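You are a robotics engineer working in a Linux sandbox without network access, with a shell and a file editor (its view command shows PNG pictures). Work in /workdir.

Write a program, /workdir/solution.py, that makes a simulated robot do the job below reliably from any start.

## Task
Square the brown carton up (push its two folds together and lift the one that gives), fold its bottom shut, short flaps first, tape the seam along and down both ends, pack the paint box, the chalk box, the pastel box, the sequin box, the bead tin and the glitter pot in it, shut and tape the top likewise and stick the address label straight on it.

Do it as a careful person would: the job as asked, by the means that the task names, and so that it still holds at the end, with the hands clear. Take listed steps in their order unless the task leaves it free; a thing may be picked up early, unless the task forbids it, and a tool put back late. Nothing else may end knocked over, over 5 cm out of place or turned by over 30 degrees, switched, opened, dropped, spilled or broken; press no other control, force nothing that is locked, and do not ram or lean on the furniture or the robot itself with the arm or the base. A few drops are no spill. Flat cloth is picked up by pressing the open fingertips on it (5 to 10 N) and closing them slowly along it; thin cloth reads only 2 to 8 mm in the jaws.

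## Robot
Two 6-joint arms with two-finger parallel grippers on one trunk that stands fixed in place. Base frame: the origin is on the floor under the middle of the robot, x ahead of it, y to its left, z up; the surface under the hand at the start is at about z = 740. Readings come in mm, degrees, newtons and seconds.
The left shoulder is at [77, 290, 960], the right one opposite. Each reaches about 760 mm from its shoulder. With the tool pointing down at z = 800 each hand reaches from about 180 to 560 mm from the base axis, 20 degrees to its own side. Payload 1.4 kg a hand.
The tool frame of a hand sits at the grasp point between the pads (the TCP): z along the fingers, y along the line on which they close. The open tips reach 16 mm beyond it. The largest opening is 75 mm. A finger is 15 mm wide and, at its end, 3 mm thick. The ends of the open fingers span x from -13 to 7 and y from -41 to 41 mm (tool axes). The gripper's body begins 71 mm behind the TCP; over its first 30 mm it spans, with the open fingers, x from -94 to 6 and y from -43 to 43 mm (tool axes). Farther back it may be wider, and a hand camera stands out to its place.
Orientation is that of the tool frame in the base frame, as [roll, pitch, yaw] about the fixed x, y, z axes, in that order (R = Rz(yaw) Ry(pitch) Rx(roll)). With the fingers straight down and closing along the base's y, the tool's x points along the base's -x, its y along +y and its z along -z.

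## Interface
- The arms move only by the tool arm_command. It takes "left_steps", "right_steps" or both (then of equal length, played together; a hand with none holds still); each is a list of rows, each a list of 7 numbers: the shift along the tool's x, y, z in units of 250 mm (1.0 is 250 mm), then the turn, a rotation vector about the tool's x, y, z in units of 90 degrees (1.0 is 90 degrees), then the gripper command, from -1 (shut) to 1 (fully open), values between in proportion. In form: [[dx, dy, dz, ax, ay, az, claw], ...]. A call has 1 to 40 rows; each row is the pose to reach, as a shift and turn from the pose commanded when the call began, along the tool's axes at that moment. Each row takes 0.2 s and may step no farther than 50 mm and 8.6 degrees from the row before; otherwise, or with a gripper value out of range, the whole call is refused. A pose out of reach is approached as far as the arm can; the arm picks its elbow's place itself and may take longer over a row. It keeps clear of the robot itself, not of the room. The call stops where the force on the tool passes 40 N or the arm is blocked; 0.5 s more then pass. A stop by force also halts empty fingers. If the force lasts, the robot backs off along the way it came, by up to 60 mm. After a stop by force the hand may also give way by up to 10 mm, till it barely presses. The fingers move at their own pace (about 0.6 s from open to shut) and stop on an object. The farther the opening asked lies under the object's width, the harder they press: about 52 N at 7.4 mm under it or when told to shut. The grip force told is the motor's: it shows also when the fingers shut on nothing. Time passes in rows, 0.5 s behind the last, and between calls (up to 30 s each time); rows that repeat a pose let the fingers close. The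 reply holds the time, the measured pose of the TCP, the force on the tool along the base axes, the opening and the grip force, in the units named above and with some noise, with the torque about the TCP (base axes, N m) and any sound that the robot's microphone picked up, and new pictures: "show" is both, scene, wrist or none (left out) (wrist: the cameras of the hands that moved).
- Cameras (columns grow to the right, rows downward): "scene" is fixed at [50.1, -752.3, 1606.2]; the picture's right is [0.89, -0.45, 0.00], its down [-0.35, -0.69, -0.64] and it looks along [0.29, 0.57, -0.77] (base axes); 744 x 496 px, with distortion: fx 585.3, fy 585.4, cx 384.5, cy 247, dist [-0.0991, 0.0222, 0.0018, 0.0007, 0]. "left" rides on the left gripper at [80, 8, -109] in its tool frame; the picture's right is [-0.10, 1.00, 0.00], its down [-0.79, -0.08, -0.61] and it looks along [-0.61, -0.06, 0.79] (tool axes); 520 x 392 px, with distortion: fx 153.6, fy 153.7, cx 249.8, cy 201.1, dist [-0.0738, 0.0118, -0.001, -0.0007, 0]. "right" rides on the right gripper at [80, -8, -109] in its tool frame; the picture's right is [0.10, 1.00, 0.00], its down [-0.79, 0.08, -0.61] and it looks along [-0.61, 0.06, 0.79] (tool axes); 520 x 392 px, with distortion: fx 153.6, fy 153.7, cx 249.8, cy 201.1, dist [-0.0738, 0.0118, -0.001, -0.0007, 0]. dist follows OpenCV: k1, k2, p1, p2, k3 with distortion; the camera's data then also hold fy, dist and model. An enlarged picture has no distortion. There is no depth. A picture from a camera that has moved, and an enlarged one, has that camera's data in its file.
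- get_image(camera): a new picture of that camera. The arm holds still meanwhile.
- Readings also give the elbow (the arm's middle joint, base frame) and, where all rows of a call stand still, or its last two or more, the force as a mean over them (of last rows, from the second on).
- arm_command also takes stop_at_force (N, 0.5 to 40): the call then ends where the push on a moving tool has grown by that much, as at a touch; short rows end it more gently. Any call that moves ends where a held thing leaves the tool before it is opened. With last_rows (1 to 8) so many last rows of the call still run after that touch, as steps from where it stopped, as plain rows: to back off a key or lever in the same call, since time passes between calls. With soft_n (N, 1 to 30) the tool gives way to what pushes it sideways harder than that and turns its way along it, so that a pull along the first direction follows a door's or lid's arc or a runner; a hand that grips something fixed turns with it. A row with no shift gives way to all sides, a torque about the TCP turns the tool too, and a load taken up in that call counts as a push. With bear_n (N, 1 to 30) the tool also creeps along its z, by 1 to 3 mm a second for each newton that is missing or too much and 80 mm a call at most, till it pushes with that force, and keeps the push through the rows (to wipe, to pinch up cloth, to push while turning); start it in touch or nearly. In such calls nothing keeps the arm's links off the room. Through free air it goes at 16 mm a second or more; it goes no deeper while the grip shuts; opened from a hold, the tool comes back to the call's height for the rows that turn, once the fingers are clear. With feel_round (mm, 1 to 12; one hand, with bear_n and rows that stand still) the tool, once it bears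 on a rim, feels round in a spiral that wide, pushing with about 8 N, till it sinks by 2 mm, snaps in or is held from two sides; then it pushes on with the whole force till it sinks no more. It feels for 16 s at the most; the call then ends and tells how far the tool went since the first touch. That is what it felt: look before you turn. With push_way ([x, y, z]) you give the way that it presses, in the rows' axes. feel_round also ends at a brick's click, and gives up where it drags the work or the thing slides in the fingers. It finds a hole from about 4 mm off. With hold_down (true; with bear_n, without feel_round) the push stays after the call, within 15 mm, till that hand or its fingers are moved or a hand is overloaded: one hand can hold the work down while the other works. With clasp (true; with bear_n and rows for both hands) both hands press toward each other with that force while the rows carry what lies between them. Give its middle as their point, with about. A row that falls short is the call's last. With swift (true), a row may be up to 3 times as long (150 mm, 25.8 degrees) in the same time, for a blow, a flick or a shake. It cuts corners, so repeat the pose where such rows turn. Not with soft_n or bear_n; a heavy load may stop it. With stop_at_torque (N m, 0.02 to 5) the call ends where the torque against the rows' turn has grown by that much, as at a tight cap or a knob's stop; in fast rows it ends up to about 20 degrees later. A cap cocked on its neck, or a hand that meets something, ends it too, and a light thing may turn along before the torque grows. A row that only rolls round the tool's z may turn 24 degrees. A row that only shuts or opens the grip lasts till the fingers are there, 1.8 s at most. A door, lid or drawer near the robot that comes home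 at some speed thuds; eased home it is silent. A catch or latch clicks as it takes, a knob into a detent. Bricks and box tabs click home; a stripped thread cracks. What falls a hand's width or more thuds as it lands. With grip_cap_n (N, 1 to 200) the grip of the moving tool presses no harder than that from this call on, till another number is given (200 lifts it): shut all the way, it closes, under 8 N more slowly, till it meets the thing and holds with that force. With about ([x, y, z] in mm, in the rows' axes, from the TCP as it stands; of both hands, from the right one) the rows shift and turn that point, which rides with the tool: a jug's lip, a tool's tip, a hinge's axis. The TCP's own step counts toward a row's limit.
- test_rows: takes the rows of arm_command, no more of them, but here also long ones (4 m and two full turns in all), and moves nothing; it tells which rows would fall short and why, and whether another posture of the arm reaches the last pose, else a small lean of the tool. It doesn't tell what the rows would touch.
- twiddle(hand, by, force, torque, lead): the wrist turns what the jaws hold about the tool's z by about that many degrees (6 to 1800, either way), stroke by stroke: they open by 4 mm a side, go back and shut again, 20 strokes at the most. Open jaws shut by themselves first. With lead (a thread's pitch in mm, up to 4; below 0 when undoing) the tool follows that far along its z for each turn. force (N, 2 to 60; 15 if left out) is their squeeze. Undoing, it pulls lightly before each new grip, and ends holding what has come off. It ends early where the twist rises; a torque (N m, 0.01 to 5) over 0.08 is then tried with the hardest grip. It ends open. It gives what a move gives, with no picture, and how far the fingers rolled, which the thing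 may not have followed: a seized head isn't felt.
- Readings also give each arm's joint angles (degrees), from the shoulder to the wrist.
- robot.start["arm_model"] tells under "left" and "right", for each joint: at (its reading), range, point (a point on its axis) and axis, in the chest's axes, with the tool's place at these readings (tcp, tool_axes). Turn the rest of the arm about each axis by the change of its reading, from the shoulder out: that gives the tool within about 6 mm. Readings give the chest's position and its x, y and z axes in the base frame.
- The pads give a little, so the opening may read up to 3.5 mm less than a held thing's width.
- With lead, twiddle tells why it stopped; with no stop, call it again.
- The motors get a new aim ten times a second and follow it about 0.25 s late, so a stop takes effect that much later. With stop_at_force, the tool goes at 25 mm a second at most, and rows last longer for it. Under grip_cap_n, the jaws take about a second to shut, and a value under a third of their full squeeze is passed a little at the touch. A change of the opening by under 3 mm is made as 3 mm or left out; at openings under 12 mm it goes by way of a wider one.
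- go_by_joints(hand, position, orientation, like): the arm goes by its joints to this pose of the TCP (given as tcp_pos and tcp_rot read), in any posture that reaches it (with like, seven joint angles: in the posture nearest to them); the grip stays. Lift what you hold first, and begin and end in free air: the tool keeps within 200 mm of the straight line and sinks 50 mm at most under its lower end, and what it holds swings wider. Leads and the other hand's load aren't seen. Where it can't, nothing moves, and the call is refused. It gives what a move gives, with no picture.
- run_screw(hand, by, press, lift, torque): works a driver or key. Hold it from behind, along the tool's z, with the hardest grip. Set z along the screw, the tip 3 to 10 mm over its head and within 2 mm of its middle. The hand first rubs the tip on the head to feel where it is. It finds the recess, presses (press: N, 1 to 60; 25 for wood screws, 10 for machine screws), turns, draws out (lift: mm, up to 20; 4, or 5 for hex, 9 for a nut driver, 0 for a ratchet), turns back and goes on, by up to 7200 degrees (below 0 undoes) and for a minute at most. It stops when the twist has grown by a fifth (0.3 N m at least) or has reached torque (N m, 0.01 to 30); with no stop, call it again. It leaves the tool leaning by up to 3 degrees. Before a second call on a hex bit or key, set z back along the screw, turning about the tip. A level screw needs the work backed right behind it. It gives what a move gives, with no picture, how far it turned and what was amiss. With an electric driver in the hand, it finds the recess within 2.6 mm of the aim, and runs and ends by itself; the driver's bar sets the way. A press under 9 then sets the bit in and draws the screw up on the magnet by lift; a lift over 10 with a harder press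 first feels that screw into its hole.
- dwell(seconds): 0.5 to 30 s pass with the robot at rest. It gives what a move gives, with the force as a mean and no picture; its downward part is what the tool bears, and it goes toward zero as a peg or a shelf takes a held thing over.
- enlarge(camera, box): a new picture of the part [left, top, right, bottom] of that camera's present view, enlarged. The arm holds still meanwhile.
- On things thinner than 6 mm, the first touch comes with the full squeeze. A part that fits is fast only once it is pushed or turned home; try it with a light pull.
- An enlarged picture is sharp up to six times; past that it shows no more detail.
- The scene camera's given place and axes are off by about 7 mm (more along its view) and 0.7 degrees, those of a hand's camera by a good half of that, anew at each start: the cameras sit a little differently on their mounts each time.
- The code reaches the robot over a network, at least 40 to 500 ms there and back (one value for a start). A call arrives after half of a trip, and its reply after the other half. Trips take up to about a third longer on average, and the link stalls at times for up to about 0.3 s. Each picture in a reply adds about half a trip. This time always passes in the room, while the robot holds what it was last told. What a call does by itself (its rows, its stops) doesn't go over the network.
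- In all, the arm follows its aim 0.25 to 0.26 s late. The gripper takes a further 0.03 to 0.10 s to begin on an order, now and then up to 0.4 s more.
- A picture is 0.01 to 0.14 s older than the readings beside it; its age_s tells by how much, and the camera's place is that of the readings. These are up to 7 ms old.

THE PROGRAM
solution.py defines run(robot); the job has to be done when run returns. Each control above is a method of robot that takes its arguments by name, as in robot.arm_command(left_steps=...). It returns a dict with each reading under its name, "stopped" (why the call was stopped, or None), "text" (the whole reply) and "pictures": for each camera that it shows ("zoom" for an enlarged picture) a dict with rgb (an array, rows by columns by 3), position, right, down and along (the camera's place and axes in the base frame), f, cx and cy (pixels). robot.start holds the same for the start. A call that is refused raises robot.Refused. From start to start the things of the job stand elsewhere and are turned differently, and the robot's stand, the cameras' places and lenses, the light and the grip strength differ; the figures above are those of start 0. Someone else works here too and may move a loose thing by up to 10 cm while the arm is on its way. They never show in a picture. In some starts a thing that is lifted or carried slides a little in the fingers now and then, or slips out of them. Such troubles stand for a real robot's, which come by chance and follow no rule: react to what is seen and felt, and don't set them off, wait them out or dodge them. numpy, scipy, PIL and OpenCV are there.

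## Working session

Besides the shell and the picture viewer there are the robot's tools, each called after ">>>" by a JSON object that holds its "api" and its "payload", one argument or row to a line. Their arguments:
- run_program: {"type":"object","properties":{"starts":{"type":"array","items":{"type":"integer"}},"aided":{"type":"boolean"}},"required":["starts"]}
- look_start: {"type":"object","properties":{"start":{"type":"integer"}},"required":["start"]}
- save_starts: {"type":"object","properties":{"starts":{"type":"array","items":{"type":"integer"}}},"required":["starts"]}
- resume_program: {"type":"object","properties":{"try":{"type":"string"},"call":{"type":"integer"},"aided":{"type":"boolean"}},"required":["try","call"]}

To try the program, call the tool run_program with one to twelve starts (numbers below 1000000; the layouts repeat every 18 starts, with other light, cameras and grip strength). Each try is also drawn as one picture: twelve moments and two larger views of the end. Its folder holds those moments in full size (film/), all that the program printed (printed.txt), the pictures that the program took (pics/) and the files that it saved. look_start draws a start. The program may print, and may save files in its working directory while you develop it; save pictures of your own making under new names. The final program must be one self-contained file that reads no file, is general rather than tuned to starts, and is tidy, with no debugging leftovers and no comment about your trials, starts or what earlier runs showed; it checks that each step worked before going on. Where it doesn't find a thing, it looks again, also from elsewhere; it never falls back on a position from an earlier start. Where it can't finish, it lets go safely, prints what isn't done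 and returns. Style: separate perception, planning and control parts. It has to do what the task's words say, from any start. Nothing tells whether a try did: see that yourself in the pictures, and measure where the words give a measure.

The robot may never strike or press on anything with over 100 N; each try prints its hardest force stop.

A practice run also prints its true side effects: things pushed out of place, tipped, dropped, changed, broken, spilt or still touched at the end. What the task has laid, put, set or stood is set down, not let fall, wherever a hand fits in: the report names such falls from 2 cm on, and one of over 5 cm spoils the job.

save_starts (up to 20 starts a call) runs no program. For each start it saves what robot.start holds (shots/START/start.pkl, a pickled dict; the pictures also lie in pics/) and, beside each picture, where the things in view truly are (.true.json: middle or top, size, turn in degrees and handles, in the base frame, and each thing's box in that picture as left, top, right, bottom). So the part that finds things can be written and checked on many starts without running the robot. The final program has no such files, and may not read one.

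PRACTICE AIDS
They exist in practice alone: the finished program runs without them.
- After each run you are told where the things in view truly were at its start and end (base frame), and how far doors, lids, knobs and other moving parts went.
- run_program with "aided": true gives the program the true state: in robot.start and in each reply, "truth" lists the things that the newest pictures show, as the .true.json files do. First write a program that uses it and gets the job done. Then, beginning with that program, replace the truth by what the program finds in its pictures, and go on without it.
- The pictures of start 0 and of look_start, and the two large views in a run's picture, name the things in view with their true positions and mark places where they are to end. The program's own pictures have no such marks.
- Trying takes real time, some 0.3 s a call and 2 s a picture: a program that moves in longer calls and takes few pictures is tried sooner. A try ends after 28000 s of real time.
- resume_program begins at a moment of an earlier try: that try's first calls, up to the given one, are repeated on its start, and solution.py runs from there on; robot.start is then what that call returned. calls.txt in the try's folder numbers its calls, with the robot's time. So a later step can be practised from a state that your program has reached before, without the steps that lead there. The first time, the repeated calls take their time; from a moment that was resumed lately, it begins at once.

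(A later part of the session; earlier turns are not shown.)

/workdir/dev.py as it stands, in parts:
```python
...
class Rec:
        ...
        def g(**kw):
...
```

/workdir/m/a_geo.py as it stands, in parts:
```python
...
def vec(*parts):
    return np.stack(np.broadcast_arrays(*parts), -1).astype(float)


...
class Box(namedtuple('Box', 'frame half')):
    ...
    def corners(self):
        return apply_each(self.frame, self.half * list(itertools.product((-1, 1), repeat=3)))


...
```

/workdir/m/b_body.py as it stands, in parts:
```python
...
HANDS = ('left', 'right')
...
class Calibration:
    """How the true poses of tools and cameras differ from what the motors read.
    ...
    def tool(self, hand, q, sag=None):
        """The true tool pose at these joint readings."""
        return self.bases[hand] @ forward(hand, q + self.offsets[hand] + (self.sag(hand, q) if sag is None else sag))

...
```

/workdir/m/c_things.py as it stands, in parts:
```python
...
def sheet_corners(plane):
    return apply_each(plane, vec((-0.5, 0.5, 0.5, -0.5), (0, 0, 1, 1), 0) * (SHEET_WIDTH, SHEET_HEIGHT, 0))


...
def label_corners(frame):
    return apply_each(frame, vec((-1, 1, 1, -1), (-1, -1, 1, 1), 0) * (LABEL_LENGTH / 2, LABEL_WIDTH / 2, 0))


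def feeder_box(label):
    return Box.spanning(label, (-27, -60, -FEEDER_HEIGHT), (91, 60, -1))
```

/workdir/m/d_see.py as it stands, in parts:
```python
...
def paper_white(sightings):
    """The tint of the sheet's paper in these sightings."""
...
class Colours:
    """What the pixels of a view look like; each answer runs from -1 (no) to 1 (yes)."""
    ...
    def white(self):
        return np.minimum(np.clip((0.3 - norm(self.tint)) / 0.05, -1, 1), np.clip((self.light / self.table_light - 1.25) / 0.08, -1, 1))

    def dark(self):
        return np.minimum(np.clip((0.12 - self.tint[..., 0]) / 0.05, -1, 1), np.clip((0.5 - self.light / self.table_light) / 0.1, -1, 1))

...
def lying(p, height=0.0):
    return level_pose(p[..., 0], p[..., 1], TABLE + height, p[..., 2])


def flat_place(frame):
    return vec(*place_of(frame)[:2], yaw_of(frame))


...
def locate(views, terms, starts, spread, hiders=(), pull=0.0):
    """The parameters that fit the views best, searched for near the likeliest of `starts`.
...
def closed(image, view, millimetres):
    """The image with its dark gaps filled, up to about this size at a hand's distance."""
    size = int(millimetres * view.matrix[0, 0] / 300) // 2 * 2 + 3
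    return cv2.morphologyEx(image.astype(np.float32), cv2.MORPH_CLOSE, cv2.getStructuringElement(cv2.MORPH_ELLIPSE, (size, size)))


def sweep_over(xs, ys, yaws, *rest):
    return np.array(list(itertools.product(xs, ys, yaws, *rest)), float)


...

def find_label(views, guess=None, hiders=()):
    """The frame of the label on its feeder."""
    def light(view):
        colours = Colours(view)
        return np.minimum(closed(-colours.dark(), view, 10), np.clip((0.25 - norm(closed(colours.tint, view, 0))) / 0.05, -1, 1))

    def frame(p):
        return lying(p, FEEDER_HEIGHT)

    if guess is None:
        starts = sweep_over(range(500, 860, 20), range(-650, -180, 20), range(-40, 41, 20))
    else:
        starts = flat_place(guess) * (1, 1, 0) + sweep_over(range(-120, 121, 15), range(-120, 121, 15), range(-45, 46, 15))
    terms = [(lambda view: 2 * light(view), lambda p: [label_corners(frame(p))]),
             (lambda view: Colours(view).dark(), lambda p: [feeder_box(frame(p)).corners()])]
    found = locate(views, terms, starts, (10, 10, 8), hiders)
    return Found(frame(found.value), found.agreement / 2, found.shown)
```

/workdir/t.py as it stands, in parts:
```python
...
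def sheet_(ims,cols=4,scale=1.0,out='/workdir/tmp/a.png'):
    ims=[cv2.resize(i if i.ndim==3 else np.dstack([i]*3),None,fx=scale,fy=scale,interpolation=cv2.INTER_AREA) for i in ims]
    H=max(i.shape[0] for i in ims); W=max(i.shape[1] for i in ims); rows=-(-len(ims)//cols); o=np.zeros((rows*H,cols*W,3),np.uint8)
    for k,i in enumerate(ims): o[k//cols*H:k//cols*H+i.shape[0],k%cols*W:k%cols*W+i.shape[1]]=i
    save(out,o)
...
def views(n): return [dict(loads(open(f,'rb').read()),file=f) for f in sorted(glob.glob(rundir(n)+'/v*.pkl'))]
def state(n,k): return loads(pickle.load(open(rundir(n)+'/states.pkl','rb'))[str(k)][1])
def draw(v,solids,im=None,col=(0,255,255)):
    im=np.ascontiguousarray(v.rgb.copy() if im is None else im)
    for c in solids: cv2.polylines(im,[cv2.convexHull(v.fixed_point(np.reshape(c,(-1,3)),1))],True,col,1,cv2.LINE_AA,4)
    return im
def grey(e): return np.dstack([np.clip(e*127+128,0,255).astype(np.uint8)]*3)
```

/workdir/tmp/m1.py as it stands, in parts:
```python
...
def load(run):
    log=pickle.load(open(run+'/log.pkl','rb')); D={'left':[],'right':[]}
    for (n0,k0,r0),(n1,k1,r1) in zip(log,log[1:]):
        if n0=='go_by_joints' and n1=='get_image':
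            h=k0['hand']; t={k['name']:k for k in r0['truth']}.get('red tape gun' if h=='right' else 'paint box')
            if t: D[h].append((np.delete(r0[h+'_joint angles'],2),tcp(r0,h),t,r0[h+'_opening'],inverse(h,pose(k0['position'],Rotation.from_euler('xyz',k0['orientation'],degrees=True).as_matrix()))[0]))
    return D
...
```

```bash
cd /workdir && for f in e4 e5 e14 e16 e18 e19; do echo "#### $f"; cat exp/$f.py; done; cat dry2.py
```

```text
#### e4
def experiment(robot):
    rig=Rig(robot)
    C=pose((441,-61,740),rot(EZ,-110+90))   # x: tube axis to the top flaps, y: to the left
    a,u=C[:3,0],C[:3,1]
    def hand(h,y,z,tilt,x=0):
        s=SIDE[h]; R=aim(-EZ*np.cos(np.radians(tilt))-s*u*np.sin(np.radians(tilt))+a*(0.45 if s>0 else 0.1),-a)
        return pose(apply(C,(x,y,z))-R[:,2]*16,R)
    tip=lambda h:apply(inv(C)@rig.read[h],(0,0,16))
    rig.jump('left',hand('left',150,120,35)); rig.jump('right',hand('right',-315,120,35))
    rig.move(left=hand('left',140,20,35),right=hand('right',-310,25,35),claw=-1)
    rig.move(left=(hand('left',135,0,35),-EZ*3),right=(hand('right',-305,0,35),-EZ*2),step=8,hold=1)
    rig.move(left=(hand('left',124,0,35),-EZ*3-u*3),right=(hand('right',-294,3,35),u*3),step=5,hold=1)
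    say(tip('left'),tip('right'))
    yl=tip('left')[1]; yr=tip('right')[1]
    rig.move(left=(hand('left',yl,0,35),-EZ*3-u*6),right=(hand('right',yr+2,40,35),u*6+EZ*1),step=8,hold=1)
    tell(rig)
    for F in [15,20,25,30,34,37]:
        d=unit(u*410-EZ*38)
        rig.move(left=(hand('left',yl,0,35),-EZ*3-d*F),right=(hand('right',yr+2,40,35),d*F+EZ*1),step=8,hold=2)
        say(F,tip('left'),tip('right')); t=tell(rig)
        if t['brown carton back wall']['now']<174 or rig.reply['stopped']: break
    rig.look('scene',at=apply(C,(0,-80,60)),size=700); rig.look('left'); rig.look('right')
    for th in [20,30,45,60,75,90,105,115]:
        t=np.radians(th); r=168; F=min(F,F*0.2/np.sin(t)+2)
        p=vec(0,-120-r*np.cos(t),r*np.sin(t)); d=C[:3,:3]@unit(vec(0,120,0)-p)
        rig.move(left=(hand('left',yl,0,35),-EZ*3-u*F),right=(hand('right',p[1]+yl-124-2,p[2]-5,35+th*0.2),d*F),step=8,hold=2)
        tell(rig)
        if th in(45,115): rig.look('scene',at=apply(C,(0,-80,60)),size=700)
    rig.move(right=shifted(rig.aimed['right'],-u*90+EZ*30),left=rig.aimed['left'],step=10)
    tell(rig)
    rig.move(right=shifted(rig.aimed['right'],-u*90+EZ*30),left=shifted(rig.aimed['left'],u*30+EZ*100),step=10)
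    tell(rig);rig.look('scene',at=apply(C,(0,-80,60)),size=700)
#### e5
def experiment(robot):
    rig=Rig(robot)
    C=pose((398,-90,740),rot(EZ,-105+90))   # x: tube axis to the top flaps, y: to the left
    a,u=C[:3,0],C[:3,1]
    def hand(h,y,z,tilt,x=0):
        s=SIDE[h]; R=aim(-EZ*np.cos(np.radians(tilt))-s*u*np.sin(np.radians(tilt))+a*(0.45 if s>0 else 0.1),-a)
        return pose(apply(C,(x,y,z))-R[:,2]*16,R)
    def wall(th,r=155,off=4):
        t=np.radians(th); return hand('right',-120-r*np.cos(t)-off*np.sin(t),r*np.sin(t)-off*np.cos(t),np.interp(th,[50,90,130,170],[65,55,35,10]))
    for top in [140,152,165]:
        rig.move(left=hand('left',140,40,55),right=shifted(wall(45),(0,0,40)))
        rig.move(left=hand('left',124,4,55),right=wall(45),step=10)
        rig.move(right=[wall(t) for t in range(50,126,5)],step=10); tell(rig)
        rig.move(left=hand('left',200,10,55),right=wall(130),step=10);rig.move(left=hand('left',330,130,30))
        rig.move(right=[wall(t) for t in range(130,top+1,2)],step=10,hold=3); tell(rig)
        if top==152: rig.look('scene',at=apply(C,(0,0,60)),size=700)
        rig.move(right=[wall(t) for t in range(top,44,-5)],step=10); t=tell(rig)
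        robot.dwell(seconds=10); t=tell(rig)
        c=t.get('brown carton')
        if c: C=pose((*c['centre'][:2],740),rot(EZ,c['yaw']+90)); a,u=C[:3,0],C[:3,1]
    rig.move(right=shifted(rig.aimed['right'],(0,-50,100)))
    robot.dwell(seconds=30); tell(rig);rig.look('scene',at=apply(C,(0,0,60)),size=700)
#### e14
def experiment(robot):
    global say
    rig=Rig(robot); F=6; s0=say; say=lambda *a:s0(*a) if '!!' in a[0] or 'STOP' in a[0] else None
    c=truth(rig,'brown carton'); a0=-35
    C=pose((*c['centre'][:2],830),rot(EZ,c['yaw']+90))
    for h in SIDE: rig.jump(h,roll_best(h,shifted(C,(0,0,80)),a0,60))
    rig.move(**roll_path(C,25,0,a0),step=15,claw=-1); rig.move(**roll_path(C,2,F,a0),step=5,hold=2)
    D=lambda z:pose((370,-85,z),rot(EZ,-11))
    brief(rig,0,C)
    rig.move(**cat([roll_path(shifted(C,(0,0,20)),2,F,a0,.6),roll_path(D(915),2,F,a0,.6)]),step=10); brief(rig,0,D(915))
    for s in range(15,91,15):
        rig.move(**cat([roll_path(D(915),2,F,a0+k,.6) for k in (s-10,s-5,s)]),turn=4); brief(rig,s,D(915)@pose(R=rot(EY,s)))
    rig.move(**roll_path(D(873),2,F,a0+90),step=5,hold=1); brief(rig,90,D(873))
    rig.move(**roll_path(D(873),40,0,a0+90),step=8); brief(rig,90,D(873))
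    rig.look('scene',at=vec(370,-85,870),size=600)
#### e16
def experiment(robot):
    rig=Rig(robot); S=pose((372.5,-84.5,740),rot(EZ,-11))
    both=lambda f,ths,**k:{h:[f(S,h,t,**k) for t in ths] for h in SIDE}
    rig.move(**both(short,range(0,51,10),load=0),step=15)
    rig.move(**both(short,range(55,121,5)),step=10,hold=1); flaps(rig,ALL)
    for top in (135,150,160):
        rig.move(**both(short,range(top-10,top+1,5)),step=10,hold=1); flaps(rig,ALL)
    rig.look('scene',at=apply(S,(0,0,150)),size=500)
    rig.move(**both(short,range(150,50,-10),load=0),step=15); flaps(rig,ALL)
    rig.move(**{h:shifted(short(S,h,40)[0],(0,SIDE[h]*20,50)) for h in SIDE})
    up=lambda h:shifted(long_(S,h,0,off=25)[0],(0,0,45))
    rig.move(**{h:up(h) for h in SIDE})
    rig.move(**both(long_,[0],off=15),step=10); flaps(rig,ALL)
    for top in (20,50,90):
        rig.move(**both(long_,range({20:0,50:25,90:55}[top],top+1,5)),step=10,hold=1); flaps(rig,ALL)
        rig.look('scene',at=apply(S,(0,0,150)),size=500)
    rig.move(**both(long_,range(80,20,-10),load=0),step=15); flaps(rig,ALL)
    rig.move(**{h:shifted(rig.aimed[h],(0,SIDE[h]*90,40)) for h in SIDE}); flaps(rig,ALL)
    rig.look('scene',at=apply(S,(0,0,150)),size=500); rig.look('left',at=apply(S,(0,0,180)),size=400)
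#### e18
def experiment(robot):
    rig=Rig(robot); S=pose((374.4,-81,740),rot(EZ,-11))
    both=lambda f,ths,**k:{h:[f(S,h,t,**k) for t in ths] for h in SIDE}
    up=lambda h:shifted(long_(S,h,0,off=25)[0],(0,0,45))
    s0=quiet()
    rig.move(**{h:[shifted(between(rig.aimed[h],up(h),0.5),(0,SIDE[h]*30,25)),up(h)] for h in SIDE})
    rig.move(**both(long_,[0],off=15),step=10)
    rig.move(**both(long_,range(0,16,5)),step=10,hold=1); flaps(rig,ALL)
    ex={'right':np.zeros(3)}
    for ths in ((15,25,35,45),(55,65,75,83,90)):
        follow(rig,dict(right=[long_(S,'right',t) for t in ths],left=[long_(S,'left',15,load=np.cos(np.radians(t))) for t in ths]),ex,step=6,gain=0.4); flaps(rig,ALL)
    rig.move(right=(rig.aimed['right'],rig.push['right'][:3]+vec(-2,0,-6)),hold=1); flaps(rig,ALL)
    ex={'left':np.zeros(3)}
    for ths in ((15,25,35,45),(55,65,75,83,90)):
        follow(rig,dict(left=[long_(S,'left',t) for t in ths]),ex,step=6,gain=0.4); flaps(rig,ALL)
    rig.look('scene',at=apply(S,(0,0,150)),size=500)
    rig.move(**both(long_,range(80,20,-10),load=0),step=15); flaps(rig,ALL)
    rig.move(**{h:shifted(rig.aimed[h],(0,SIDE[h]*120,40)) for h in SIDE}); S=standing(rig,S)
    G=pose((446,-473,769),rot(EZ,23))@pose((141.5,-50.5,0)); H=grasp(20,-195,-2)@FLIP
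    rig.jump('right',shifted(G@H,(0,0,130)))
    rig.move(left=shifted(seam_hold(S,45,F=0)[0],(0,0,25)),claw=1)
    globals()['say']=s0
    rig.move(left=seam_hold(S,45,F=0),step=10)
    for th in (55,70,90):
        rig.move(left=[seam_hold(S,t) for t in (th-8,th)],step=6,claw=seam_open(th),hold=1); flaps(rig,ALL)
    rig.move(left=seam_hold(S,90,F=22),hold=2); S=standing(rig,S); rig.memo['S']=S
    rig.look('scene',at=apply(S,(0,0,150)),size=500); rig.look('left')
    quiet()
    rig.move(right=shifted(G@H,(0,0,45)),claw=0.3)
    rig.move(right=G@H,step=10,hold=2)
    rig.grip('right',0)
    rig.move(right=held(shifted(G,(0,0,120)),H,w=3.7),step=10,hold=2)
    t=S[:3,1]; P=gun(apply(S,(0,-175,140)),t,88)
    P0=shifted(G,(0,0,120))
    rig.move(right=[held(shifted(between(P0@H,P@H,s),(0,0,60*np.sin(np.pi*s)))@inv(H),H,w=3.7) for s in np.arange(1,11)/10],step=20,turn=5,hold=2); globals()['say']=s0; rig.memo['H']=where(rig,H)
    rig.look('scene',at=apply(P,(-60,0,0)),size=500); rig.look('right'); rig.look('left')
#### e19
def experiment(robot):
    rig=Rig(robot); regauge(rig); S=rig.memo['S']; top=189.5; H=where(rig,rig.memo['H']); quiet()
    rig.move(left=[seam_hold(S,t,F=0,pitch=66) for t in (80,60)],claw=seam_open(60),step=8)
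    rig.move(left=shifted(seam_hold(S,45,F=0)[0],(0,0,15)),claw=1); S=standing(rig,S)
    rig.move(left=[shifted(seam_hold(S,45,F=0,y=10)[0],(0,0,15)),seam_hold(S,45,F=0,y=10)])
    for th in (55,70,90): rig.move(left=[seam_hold(S,t,y=10) for t in (th-8,th)],step=6,claw=seam_open(th),hold=1)
    rig.move(left=seam_hold(S,90,F=22,y=10),hold=2); S=standing(rig,S)
    tp=Taper(rig,S,H,top); see=lambda p:(flaps(rig,ALL),rig.look('scene',at=apply(S,p),size=280))
    tp.go(-145,135); tp.go(-134,135,press=(4,0))
    for z in (150,165,180): tp.go(-134,z,press=(4,0))
    see((0,-120,160))
    tp.go(-134,top+16,press=(1.5,0)); see((0,-120,160))
    tp.go(-120,top+18); tp.go(-102,top+16); see((0,-110,170))
    tp.go(-102,top+12,press=(0,-5))
    for y in (-88,-75): tp.go(y,top+12,press=(0,-5))
    see((0,-100,170)); rig.memo.update(S=S,H=H,extra=tp.extra)
import sys, os, pickle, numpy as np, json
os.makedirs('/workdir/tmp/dry',exist_ok=True); src=open('/workdir/solution.py').read(); os.chdir('/workdir/tmp/dry'); os.system('rm -f v*.pkl')
G={'__name__':'solution'}; exec(compile(src,'solution.py','exec'),G); globals().update({k:G[k] for k in 'pose inverse Rotation from_rotvec inv gap camera_pose'.split()})
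class Fake:
    class Refused(Exception): pass
    def __init__(s,n):
        s.start=pickle.load(open(f'/workdir/shots/{n}/start.pkl','rb')); s.T={}; s.o={'left':75,'right':75}; s.m={}
        for h in s.o: s.T[h]=pose(s.start[h+'_tcp_pos'],Rotation.from_euler('xyz',s.start[h+'_tcp_rot'],degrees=True).as_matrix()); s.m[h]=inv(s.T[h])@camera_pose(s.start['pictures'][h])
        s.truth=json.load(open(f'/workdir/shots/{n}/pics/000_scene.true.json'))['things']
        if G['RESUME']:
            job,_,t=G['loads'](G['zlib'].decompress(G['base64'].b64decode(G['RESUME'][1]))); s.truth=list(t.values())
            for h,a in job.rig.arms.items(): s.T[h]=a.sent; s.o[h]=a.opening
    def r(s):
        d=dict(stopped=None,text='t: 0',t=0)
        for h,T in s.T.items():
            d.update({h+'_tcp_pos':T[:3,3],h+'_tcp_rot':Rotation.from_matrix(T[:3,:3]).as_euler('xyz',degrees=True),h+'_wrist_force':[0,0,0],h+'_opening':s.o[h],h+'_grasp_force':0,h+'_ft_torque':[0,0,0]})
        return d
    def arm_command(s,**k):
        for h in s.T:
            if h+'_steps' in k:
                w=np.array(k[h+'_steps']); P=pose(w[:,:3]*250,from_rotvec(w[:,3:6]*90)); d,a=gap(np.concatenate([pose()[None],P[:-1]]),P)
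                if d.max()>50 or a.max()>8.6 or len(w)>40: print('ROW TOO LONG',d.max(),a.max(),len(w))
                s.T[h]=s.T[h]@P[-1]; s.o[h]=37.5*(w[-1,6]+1)
        return s.r()
    def go_by_joints(s,hand,position,orientation,**k):
        s.T[hand]=pose(position,Rotation.from_euler('xyz',orientation,degrees=True).as_matrix()); return s.r()
    def enlarge(s,camera,box=None):
        p=dict(s.start['pictures'][camera])
        if camera!='scene':
            C=s.T[camera]@s.m[camera]; p.update(position=C[:3,3],right=C[:3,0],down=C[:3,1],along=C[:3,2])
        return dict(pictures={'zoom':p,camera:p},truth=s.truth,text='')
    get_image=enlarge
    def __getattr__(s,n): return lambda **k:s.r()
G['run'](Fake(int(sys.argv[1])))
os.system('cat dev.txt')
```

```bash
cd /workdir && for f in e20 e21 e22 e23 e24; do echo "#### $f"; cat exp/$f.py; done; cat tmp/p5.py; ls runs | tail -15
```

```text
#### e20
def experiment(robot):
    rig=Rig(robot); quiet(); rng=np.random.default_rng(1); t0={k['name']:k for k in robot.start['truth']}
    b=t0['paint box']; T=pose(vec(*b['centre'])+(0,0,5),rot(EZ,wrap(b['yaw'],180))@DOWN)
    if inverse('left',T)[1]<5: T=T@FLIP
    rig.move(left=[shifted(T,(0,0,100)),T],step=20,hold=2); rig.grip('left',0); rig.move(left=shifted(T,(0,0,200)))
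    G=pose((446,-473,769),rot(EZ,23))@pose((141.5,-50.5,0)); H=grasp(0,-190,-2)
    rig.jump('right',shifted(G@H,(0,0,130))); rig.move(right=G@H,step=15,hold=2); rig.grip('right',0); rig.move(right=shifted(G@H,(0,0,200)))
    gunpts=apply(inv(H),[(0,0,0),(-106,110,0),(-106,10,0),(-295,32,0)]); data=[]
    for h in ('right','left'):
        s=SIDE[h]; q0=rig.q[h].copy(); n=0
        def ok(q):
            T=forward(h,q); c,r,m=arm_balls(h,T,40); P=np.vstack([c[:-3],apply(T,gunpts if h=='right' else [(0,0,30)])])
            q2=inverse(h,T)[0]
            return m>4 and q2 is not None and abs(q2-q).max()<1 and P[:,2].min()>830 and P[:,0].min()>170 and (P[:,0]-0.5*(P[:,2]-740)).max()<560 and (s*P[:,1]).min()>-30 and (s*P[:,1]).max()<700
        for k in range(20000):
            q=np.clip(q0+rng.normal(0,1,6)*vec(15,25,30,35,35,45),JOINT_RANGE[:,0],JOINT_RANGE[:,1])
            if not all(ok(q0+(q-q0)*u) for u in (1,.75,.5,.25)): continue
            C=forward(h,q)
            try: r=robot.go_by_joints(hand=h,position=C[:3,3].tolist(),orientation=Rotation.from_matrix(C[:3,:3]).as_euler('xyz',degrees=True).tolist())
            except robot.Refused: continue
            rig.take(r)
            if 'truth' not in r and 0: break
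            t={k['name']:k for k in robot.get_image(camera=h).get('truth',[])}.get('red tape gun' if h=='right' else 'paint box')
            data.append((h,rig.q[h].copy(),rig.raw[h].copy(),q,t,rig.force[h],rig.opening[h])); q0=q; n+=1
            if n>=45 or r['stopped']: break
        rig.jump(h,pose((300,s*480,1000),DOWN))
    pickle.dump(data,open('data.pkl','wb'))
#### e21
def experiment(robot):
    rig=Rig(robot); quiet(); rng=np.random.default_rng(2); h='left'; s=1
    b=vec(465,187,754); T=pose(b+(0,0,3),rot(EZ,wrap(158,180))@DOWN)
    if inverse('left',T)[1]<5: T=T@FLIP
    rig.move(left=[shifted(T,(0,0,100)),T],step=20,hold=2); rig.grip('left',0); rig.move(left=shifted(T,(0,0,200))); robot.get_image(camera=h)
    rig.jump('right',pose((300,-500,1000),DOWN))
    def ok(q):
        T=forward(h,q); c,r,m=arm_balls(h,T,40); P=np.vstack([c[:-3],apply(T,[(0,0,30)])]); q2=inverse(h,T)[0]
        return m>2 and q2 is not None and abs(q2-q).max()<1 and P[:,2].min()>820 and P[:,0].min()>150 and P[:,0].max()<760 and (P[:,1].min()>80 or (P[:,0]-0.5*(P[:,2]-740)).max()<560) and P[:,1].min()>-200 and P[:,1].max()<750
    def go(q):
        C=forward(h,q)
        try: r=robot.go_by_joints(hand=h,position=C[:3,3].tolist(),orientation=Rotation.from_matrix(C[:3,:3]).as_euler('xyz',degrees=True).tolist())
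        except robot.Refused: return
        robot.dwell(seconds=1.0)
    for q0 in (vec(10,5,95,10,90,0),vec(30,10,90,50,60,50)):
        for j in range(6):
            vals=np.arange(-120,181,[15,12,15,20,25,28][j]); qs=[q0+np.eye(6)[j]*(v-q0[j]) for v in vals]; qs=[q for q in qs if ok(q)]
            for q in qs+qs[-2::-2]: go(q)
            go(q0)
#### e22
def experiment(robot):
    rig=Rig(robot); S=rig.memo['S']; top=189.5; H=where(rig,rig.memo['H']); quiet()
    tp=Taper(rig,S,H,top); tp.extra=rig.memo['extra']
    tp.go(-75,top+14,tries=1)
    rig.move(left=seam_hold(S,90,F=0,y=10),hold=2); flaps(rig,ALL)
    rig.move(left=shifted(seam_hold(S,90,F=0,y=40,pitch=45)[0],(0,0,40)),hold=2,step=10); flaps(rig,ALL)
    rig.look('scene',at=apply(S,(0,-60,180)),size=350)
    L=lambda S,x,y,z,hd=-80,roll=0:tip(apply(S,(x,y,z)),nat(S,hd,20,roll))
    rig.move(left=[L(S,0,170,240),L(S,0,150,140)],claw=1); rig.move(left=L(S,0,126,140),step=8)
    for y in (-55,-35,-15,5): tp.go(y,top+12,80,press=(0,-3),tries=1)
    S=standing(rig,S)
    rig.move(left=L(S,0,122-95,140),step=4,hold=1); S=tp.S=standing(rig,S@pose((0,-95,0))); print('now',tp.now(),file=_logf)
    rig.move(left=[L(S,-30,170,140),L(S,-68,140,150,-48,87)],claw=-1); rig.move(left=L(S,-68,123,150,-48,87),step=5,hold=1)
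    def see(): flaps(rig,('left',)); rig.look('left',at=apply(S,(0,135,175)),size=260)
    tp.go(110,top+12,75,press=(0,-3),tries=1); see()
    for y,z in ((140,top+12),(165,top+10),(168,top-10),(168,top-30),(168,top-50),(168,top-65)):
        tp.go(y,z,75,tries=2); see()
    rig.memo.update(S=S,H=H,extra=tp.extra)
#### e23
def lab(rig,cams=ALL):
    t={}
    for cam in cams: t.update({k['name']:k for k in rig.robot.get_image(camera=cam)['truth']})
    k=t.get('address label'); say('   TRUTH',k and {a:b for a,b in k.items() if a not in('box','name')},[n for n in t if 'label' in n and n!='address label']); return k
def experiment(robot):
    rig=Rig(robot); S=rig.memo['S']; H=rig.memo['H']; s0=quiet()
    P=rig.aimed['right']@inv(H); G=pose((446,-473,769),rot(EZ,23))@pose((141.5,-50.5,0))
    P1=gun(apply(S,(0,100,260)),S[:3,1],88); P2=gun(apply(S,(0,-175,240)),S[:3,1],88); P0=shifted(G,(0,0,140))
    rig.move(right=[held(p,H,w=3.7) for p in (gun(apply(S,(0,168,230)),S[:3,1],88),P1,P2)],step=20)
    rig.move(right=[held(between(P2@H,P0@H,s)@inv(H),H,w=3.7) for s in np.arange(1,11)/10],step=20,turn=5)
    rig.move(right=[held(shifted(G,(0,0,10)),H,w=3.7),held(shifted(G,(0,0,-2)),H,w=0)],step=10,hold=2); rig.grip('right',50)
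    rig.move(right=shifted(G@H,(0,0,150)))
    rig.move(left=shifted(rig.aimed['left'],(-30,120,150)))
    L=pose((681,-525,815),rot(EZ,-5)); T=lambda x,z=0,p=3:pose(apply(L,(x,0,z)),nat(L,0,p,90))
    print([inverse('right',t)[1] for t in (T(-120,60),T(-53))],file=_logf)
    globals()['say']=s0
    rig.jump('right',T(-130,70,20)); rig.move(right=T(-130,70,20),hold=3,claw=-0.2); lab(rig,('right',)); rig.look('right',at=apply(L,(0,0,0)),size=260)
    rig.move(right=T(-100),step=10,hold=3); rig.look('right',at=apply(L,(0,0,0)),size=260)
    rig.move(right=T(-53),step=8,hold=3); rig.look('right',at=apply(L,(0,0,0)),size=260)
    rig.grip('right',0); lab(rig,('right',)); rig.look('right',at=apply(L,(0,0,0)),size=260)
    rig.move(right=T(-53,25),step=4,hold=3); lab(rig,('right',)); rig.look('right',at=apply(L,(0,0,20)),size=260)
    rig.move(right=T(-73,100),step=8,hold=3); lab(rig,('right',)); rig.look('right',at=apply(L,(-20,0,100)),size=260); rig.look('scene',at=apply(L,(-20,0,70)),size=400)
#### e24
def experiment(robot):
    rig=Rig(robot); S=rig.memo['S']; s0=quiet(); top=189.5
    L=pose(apply(S,(0,20,top)),rot(EZ,40)); T=lambda x,z,p:pose(apply(L,(x,0,z)),nat(L,0,p,90))
    def see(): lab(rig,('right',)); rig.look('left',at=L[:3,3],size=220)
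    Lf=lambda x,z,F=0:(tip(apply(L,(x,0,z)),nat(np.eye(4),-60,45,0)),-EZ*F)
    rig.move(right=[shifted(rig.aimed['right'],(-60,0,120)),T(-43,110,5)],step=20)
    rig.move(left=Lf(90,60),claw=-1)
    rig.move(right=T(-43,45,5),step=8,hold=2); see()
    globals()['say']=s0
    rig.move(right=T(-46,30,10),step=4,hold=2); see()
    rig.move(right=T(-51,15,24),step=4,turn=3,hold=2); see()
    rig.move(left=[Lf(35,25),Lf(35,0,8)],step=5,hold=2); see()
    rig.grip('right',12); see()
    rig.move(right=T(-95,15,24),step=4,hold=1); see()
    rig.move(right=T(-150,80,24))
    rig.move(left=Lf(35,30),step=8); see()
    rig.move(left=[Lf(0,20),Lf(0,0,8),Lf(0,0,8),Lf(0,20),Lf(-40,20),Lf(-40,0,8),Lf(-40,0,8),Lf(-40,40),Lf(90,60)],step=8); see()
    rig.look('scene',at=L[:3,3],size=300)
from t import *
np.set_printoptions(precision=1)
ims=[]
for s in (0,4,5,7):
    job=state((48,s),'x')[0]; S=[x for x in job.sightings if x]; cal,sheet,err=calibrate(S,job.sheet)
    print(s,'err %.2f'%err,sheet[:3,3],'lean %.2f'%np.degrees(np.arcsin(sheet[2,2])),*['\n     '+str(v) for v in cal.values.reshape(2,-1)]); pickle.dump((cal.values,sheet),open(f'tmp/cal48_{s}.pkl','wb'))
    W={h:paper_white([x for x in S if x[0].hand==h]) for h in HANDS}; D=views((48,s)); T={}
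    for d in D:
        v=d['view']; v.white=W[v.hand]; v.pose=cal.tool(v.hand,v.q,v.sag)@cal.mounts[v.hand]@v.mount; T.update(d['truth'])
    V=[d['view'] for d in D]; pairs=[]; t0=time.time(); sol=[]; hid=[sheet_corners(sheet)]
    for k,g in enumerate(GOODS):
        r=find_good([V[-11]],g,hiders=hid); F,sc,sh=find_good([V[-10+k]],g,level_pose(*T[g.name]['centre'],0),60); sol.append(g.solid(r[0]))
        pairs.append((g.name,flat_place(F),vec(*T[g.name]['centre'][:2],T[g.name]['yaw']),'%.2f %.2f wide %.2f %.2f %s'%(sc,sh,r[1],r[2],(r[0]-F)[:2,3])))
        if k==1: ims.append(draw(V[-9],[g.solid(F)]))
    ims.append(draw(V[-11],sol))
    tb=find_tube([V[-4]])[0]; k=T['brown carton']; pairs.append(('tube',flat_place(tb.frame),vec(*k['centre'][:2],k['yaw']+90),''))
    G0=find_gun([V[-3]]); G,sc,sh=find_gun([V[-2]],G0[0]); k=T['red tape gun']; pairs.append(('gun',flat_place(G@pose((-141.5,50.5,0))),vec(*k['centre'][:2],k['yaw']),'%.2f %.2f %s'%(sc,sh,(G0[0]-G)[:2,3])))
    L0=find_label([V[-3]],hiders=hid); L,sc,sh=find_label([V[-1]],L0[0]); k=T['address label']; pairs.append(('label',flat_place(L),vec(*k['centre'][:2],k['yaw']+90),'%.2f %.2f %s %.2f'%(sc,sh,(L0[0]-L)[:2,3],L0[1]))); ims.append(draw(V[-1],[label_corners(L),feeder_box(L).corners()]))
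    A=np.array([p[1] for p in pairs]); B=np.array([p[2] for p in pairs])
    f=lambda x:(A[:,:2]@rot(EZ,x[2])[:2,:2].T+x[:2]-B[:,:2])
    x=least_squares(lambda x:f(x).ravel(),np.zeros(3),loss='soft_l1').x
    print(s,'gauge',x,'%.0fs'%(time.time()-t0))
    for p,e in zip(pairs,f(x)): print('   ',p[0][:6],e,'%.1f'%wrap(p[1][2]+x[2]-p[2][2],180),p[3])
sheet_(ims,6,0.6)
045_start4
046_start4
047_start0
047_start1
047_start2
047_start3
047_start4
047_start5
047_start6
047_start7
047_start8
048_start0
048_start4
048_start5
048_start7
```

View /workdir/start0/pics/000_scene.png

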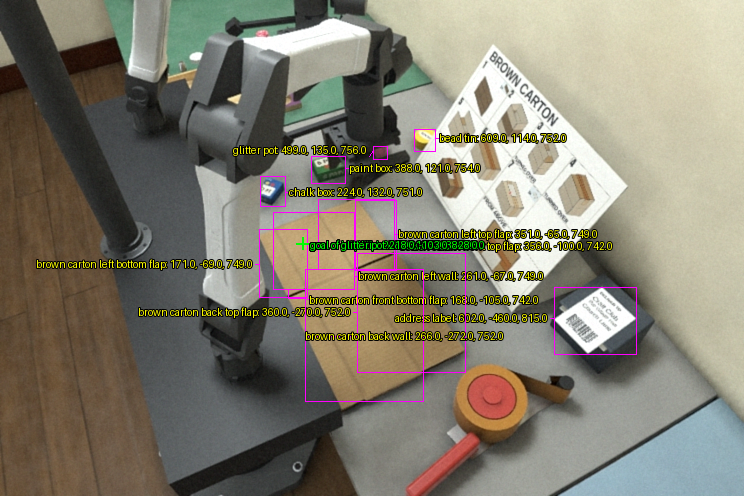

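```bash
cd /workdir && ls shots | wc -l && cat > tmp/lay.py <<'E'
from t import *
L={s:{} for s in range(18)}
for f in glob.glob('shots/*/pics/*.true.json'):
    s=int(f.split('/')[1])%18
    for k in json.load(open(f))['things']: L[s].setdefault(k['name'],k)
for s in range(9):
    for d in views((47,s)):
        for n,k in d['truth'].items(): L[s].setdefault(n,k)
pickle.dump(L,open('tmp/layouts.pkl','wb'))
known=[g.name for g in GOODS]
for s,t in L.items():
    f=lambda n:'%d,%d,%d'%(*t[n]['centre'][:2],t[n].get('yaw',0)) if n in t else '-'
    print(s,'C',f('brown carton'),'G',f('red tape gun'),'L',f('address label'),'|',*[f(n).rsplit(',',1)[0] for n in known])
o={}
for s,t in L.items():
    for n,k in t.items():
        if n not in known and not any(w in n for w in('carton','tape gun','label')) and 'centre' in k and abs(k['centre'][1])<760: o.setdefault(s,[]).append('%s %d,%d,%d'%(n[:14],*k['centre']))
for s in o: print(s,sorted(o[s],key=lambda x:abs(int(x.split(',')[1])))[:3])
E
./py tmp/lay.py; grep -l . runs/00[4-9]*/dev.txt runs/00[4-9]*/printed.txt 2>/dev/null | head
```

```text
18
0 C 262,-102,-89 G 350,-508,13 L 602,-460,-83 | 388,121 224,132 233,252 472,220 609,114 499,135
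1 C 397,-84,-95 G 392,-452,21 L 642,-438,-98 | 375,103 485,208 291,223 646,139 484,107 263,132
2 C 382,-3,-107 G 443,-417,3 L 668,-367,-80 | 491,204 339,202 363,325 547,358 655,336 263,344
3 C 392,69,-82 G 434,-377,8 L 711,-349,-59 | 536,273 374,247 426,363 384,454 543,376 692,393
4 C 441,-61,-110 G 446,-473,23 L 681,-525,-95 | 465,187 345,187 447,299 589,113 569,216 677,190
5 C 363,83,-77 G 397,-307,-2 L 650,-284,-123 | 436,311 295,313 286,460 571,346 640,448 396,424
6 C 317,112,-75 G 407,-289,23 L 684,-284,-91 | 396,354 263,326 283,449 511,255 515,368 539,454
7 C 470,-42,-87 G 513,-397,9 L 749,-414,-75 | 556,174 367,170 470,276 727,240 591,287 358,301
8 C 483,58,-79 G 495,-343,20 L 723,-356,-96 | 500,355 375,247 397,373 677,294 630,412 584,270
9 C 398,-30,-90 G - L 653,-460,-90 | 517,277 270,192 258,305 610,275 583,175 414,323
10 C 398,20,-90 G - L 653,-410,-90 | 433,220 358,409 310,254 439,323 565,347 623,232
11 C - G - L 603,-360,-90 | 390,239 229,241 320,364 483,455 483,326 541,254
12 C - G - L 728,-326,-77 | 503,244 419,392 368,496 587,509 538,368 630,355
13 C 297,-35,-83 G - L 602,-434,-56 | 571,250 205,190 222,298 498,208 422,286 413,191
14 C 348,-80,-90 G - L 603,-510,-90 | 408,126 222,117 289,243 556,249 531,148 480,271
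15 C - G - L 663,-337,-88 | 506,337 400,219 320,392 541,222 726,270 419,316
16 C - G - L 730,-405,-105 | 418,191 450,357 329,294 528,240 557,329 644,314
17 C 392,100,-71 G - L 691,-325,-106 | 492,326 343,329 444,476 614,420 716,414 330,461
0 ['wooden gift tr 250,480,755', 'needle case 351,658,763', 'round tape mea 294,658,752']
1 ['wooden gift tr 300,480,755', 'round tape mea 344,658,752']
2 ['wooden gift tr 299,580,755']
3 ['wooden gift tr 349,630,755', 'pale swift sla 503,-705,749']
4 ['wooden gift tr 350,480,755', 'round tape mea 394,658,752', 'ribbon roll 220,658,753']
5 ['pale swift sla 453,-655,749', 'wooden gift tr 300,680,755']
6 ['pale swift sla 453,-655,749']
7 ['wooden gift tr 399,530,755', 'ribbon roll 270,708,753']
8 ['wooden gift tr 399,630,755']
10 ['wooden gift tr 299,580,755', 'round tape mea 344,758,752', 'ribbon roll 170,758,753']
14 ['wooden gift tr 249,480,755']
17 ['wooden gift tr 350,680,755']
runs/004_start4/dev.txt
runs/005_start4/dev.txt
runs/006_start4/dev.txt
runs/007_start4/dev.txt
runs/008_start4/dev.txt
runs/009_start4/dev.txt
runs/006_start4/printed.txt
```

```bash
cd /workdir && cut -c1-220 runs/00[6-9]*/dev.txt | head -5; grep -l "back wall\|bw" runs/0[0-2]*/dev.txt | head -30 | tr '\n' ' '; ./py - <<'E'
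from t import *
L=pickle.load(open('tmp/layouts.pkl','rb'))
print(L[0]['wooden gift tray']); print([ (n,k.get('centre'),k.get('size')) for n,k in L[3].items() if 'swift' in n])
print({n:k for n,k in L[4].items() if 'goal' in n or 'inside' in n})
E
```

```text
Traceback (most recent call last):
  File "solution.py", line 315, in run
    try: experiment(robot)
         ~~~~~~~~~~^^^^^^^
  File "solution.py", line 349, in experiment
runs/007_start4/dev.txt runs/008_start4/dev.txt runs/009_start4/dev.txt runs/016_start4/dev.txt runs/017_start4/dev.txt runs/018_start4/dev.txt runs/019_start4/dev.txt runs/024_start4/dev.txt runs/025_start4/dev.txt runs/027_start4/dev.txt {'name': 'wooden gift tray', 'centre': [250.0, 480.0, 755.0], 'size': [237.0, 313.0, 30.0], 'yaw': -90.0, 'tilt': 0, 'foot_top_z': [740.0, 770.0]}
[('pale swift slat', [503.0, -705.0, 749.0], [340.0, 34.0, 18.0])]
{'brown carton inside': {'name': 'brown carton inside', 'top': [400.0, -45.0, 828.0], 'size': [228.0, 158.0], 'yaw': -110.0}}
```

```bash
cd /workdir && for r in 008 009 016 017 018 019; do echo "== $r $(wc -l < runs/${r}_start4/dev.txt)"; done; grep -n -A14 "^22 \|^25 " runs/01[6-9]*/dev.txt runs/00[89]*/dev.txt | cut -d/ -f2- | cut -c1-260 | head -30
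```

```text
== 008 58
== 009 44
== 016 19
== 017 37
== 018 18
== 019 38
008_start4/dev.txt:23:25 [ -3.9 110.2   3.9] [  -2.  -282.3   47. ]
008_start4/dev.txt-24-   TRUTH c ([446.0, -58.0, 755.0], -110.0, 6) | c left wall 2.1 | c right wall 2.1 | c left bot 0.0 | c back wall 177.9 | c left top 0.0 | c right bot 0.0 | c back top 0.0 | c front bot 0.0
008_start4/dev.txt-25-move 14 l [379. -31. 785.] err [-100.  -96.   33.] 28d F [ 0.8  0.6 -1.6] o 0.0 ['stops so far: 1, the hardest at 40 N']
008_start4/dev.txt-26-move 14 r [ 339. -260.  847.] err [ 2. 83. 54.] 27d F [-0.7 -1.   0.9] o 0.0 ['stops so far: 1, the hardest at 40 N']
008_start4/dev.txt-27-30 [-66.2  -6.4  37. ] [ -27.8 -208.3   99.1]
008_start4/dev.txt-28-   TRUTH c ([362.0, -162.0, 761.0], -101.0, 9) | c right wall 120.3 | c left wall 120.3 | c right top 0.1 | c right bot -0.4 | c left top 0.1 | c left bot 0.3 | c back wall 59.8 | c front top 1.2
008_start4/dev.txt-29-move 19 l [406.   1. 762.] err [-74. -65.  10.] 19d F [ 0.7  0.4 -0.8] o 0.0 ['stops so far: 1, the hardest at 40 N']
008_start4/dev.txt-30-move 19 r [ 338. -278.  834.] err [-2. 55. 29.] 17d F [-1.2  1.2 -0.1] o 0.0 ['stops so far: 1, the hardest at 40 N']
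008_start4/dev.txt-31-   TRUTH c ([381.0, -129.0, 748.0], -105.0, 3) | c right wall 84.4 | c left wall 84.4 | c right top 0.1 | c right bot -0.4 | c left bot 0.3 | c left top 0.1 | c back wall 95.6 | c front bot 0.8
008_start4/dev.txt-32-move 21 l [429.  25. 752.] err [-51. -40.   0.] 13d F [-3.7 -0.4  1.9] o 0.0 ['stops so far: 1, the hardest at 40 N']
008_start4/dev.txt-33-move 21 r [ 344. -295.  842.] err [-1. 27. 11.] 8d F [ 1.2 -1.3 -1.2] o 0.0 ['stops so far: 1, the hardest at 40 N']
008_start4/dev.txt-34-   TRUTH c ([389.0, -121.0, 742.0], -106.0, 0) | c right wall 67.7 | c right top 0.1 | c left wall 67.7 | c right bot -0.4 | c left top 0.1 | c back wall 112.3 | c left bot 0.3 | c back top 0.0
008_start4/dev.txt-35-move 23 l [441.  36. 752.] err [-39. -29.  -0.] 10d F [ 0.3 -2.8  2.8] o 0.0 ['stops so far: 1, the hardest at 40 N']
008_start4/dev.txt-36-move 23 r [ 353. -288.  868.] err [ 0. 10.  3.] 4d F [-0.6 -0.3 -2. ] o 0.0 ['stops so far: 1, the hardest at 40 N']
008_start4/dev.txt-37-   TRUTH c ([396.0, -104.0, 742.0], -104.0, 0) | c right wall 67.4 | c left wall 67.4 | c right top 0.1 | c left top 0.1 | c right bot -0.4 | c back wall 112.6 | c left bot 0.3
```

```bash
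cd /workdir && python3 - <<'E'
import re
s=open('m/d_see.py').read()
i=s.index('def find_label')
s=s[:i]+'''def label_white(view):
    return closed(Colours(view).white(), view, 14)


def find_label(views, guess=None, hiders=()):
    """The frame of the label on its feeder."""
    def frame(p):
        return lying(p, FEEDER_HEIGHT)

    def both(p):
        return [label_corners(frame(p)), feeder_box(frame(p)).corners()]

    if guess is None:
        starts = sweep_over(range(500, 860, 20), range(-650, -180, 20), range(-40, 41, 20))
    else:
        starts = flat_place(guess) * (1, 1, 0) + sweep_over(range(-120, 121, 15), range(-120, 121, 15), range(-45, 46, 15))
    terms = [(label_white, lambda p: both(p)[:1]), (lambda view: 0.4 * np.maximum(Colours(view).dark(), np.minimum(label_white(view), 0)), both)]
    found = locate(views, terms, starts, (10, 10, 8), hiders)
    return found._replace(value=frame(found.value))
'''
open('m/d_see.py','w').write(s)
E
cat > tmp/p6.py <<'E'
from t import *
ims=[]
for s in (0,4,5,7):
    job=state((48,s),'x')[0]; S=[x for x in job.sightings if x]; v_,sheet=pickle.load(open(f'tmp/cal48_{s}.pkl','rb')); cal=Calibration(v_)
    W={h:paper_white([x for x in S if x[0].hand==h]) for h in HANDS}; D=views((48,s)); T={}
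    for d in D:
        v=d['view']; v.white=W[v.hand]; v.pose=cal.tool(v.hand,v.q,v.sag)@cal.mounts[v.hand]@v.mount; T.update(d['truth'])
    V=[d['view'] for d in D]; hid=[sheet_corners(sheet)]
    L0=find_label([V[-3]],hiders=hid); L=find_label([V[-1]],L0[0],hid); k=T['address label']; t=vec(*k['centre'][:2],k['yaw']+90)
    print(s,flat_place(L0[0])-t,flat_place(L[0])-t,'%.2f %.2f %.2f %.2f'%(*L0[1:],*L[1:]))
    ims+=[draw(V[-3],[label_corners(L0[0])]),draw(V[-1],[label_corners(L[0]),feeder_box(L[0]).corners()]),grey(label_white(V[-1]))]
sheet_(ims,6,0.55)
E
./py tmp/p6.py
```

```text
0 [-11.   -1.1   7.2] [-1.6 -1.4  1.7] 0.77 0.88 0.89 0.95
4 [-10.9   4.1  -0.9] [-2.2  0.3 -0.5] 0.79 0.88 0.91 0.95
5 [-10.7  -9.4   2.4] [-2.2 -7.2  1.5] 0.90 0.90 0.90 0.95
7 [-11.6   5.2   2.6] [-1.4  5.6  1.4] 0.92 0.71 0.88 0.96
```

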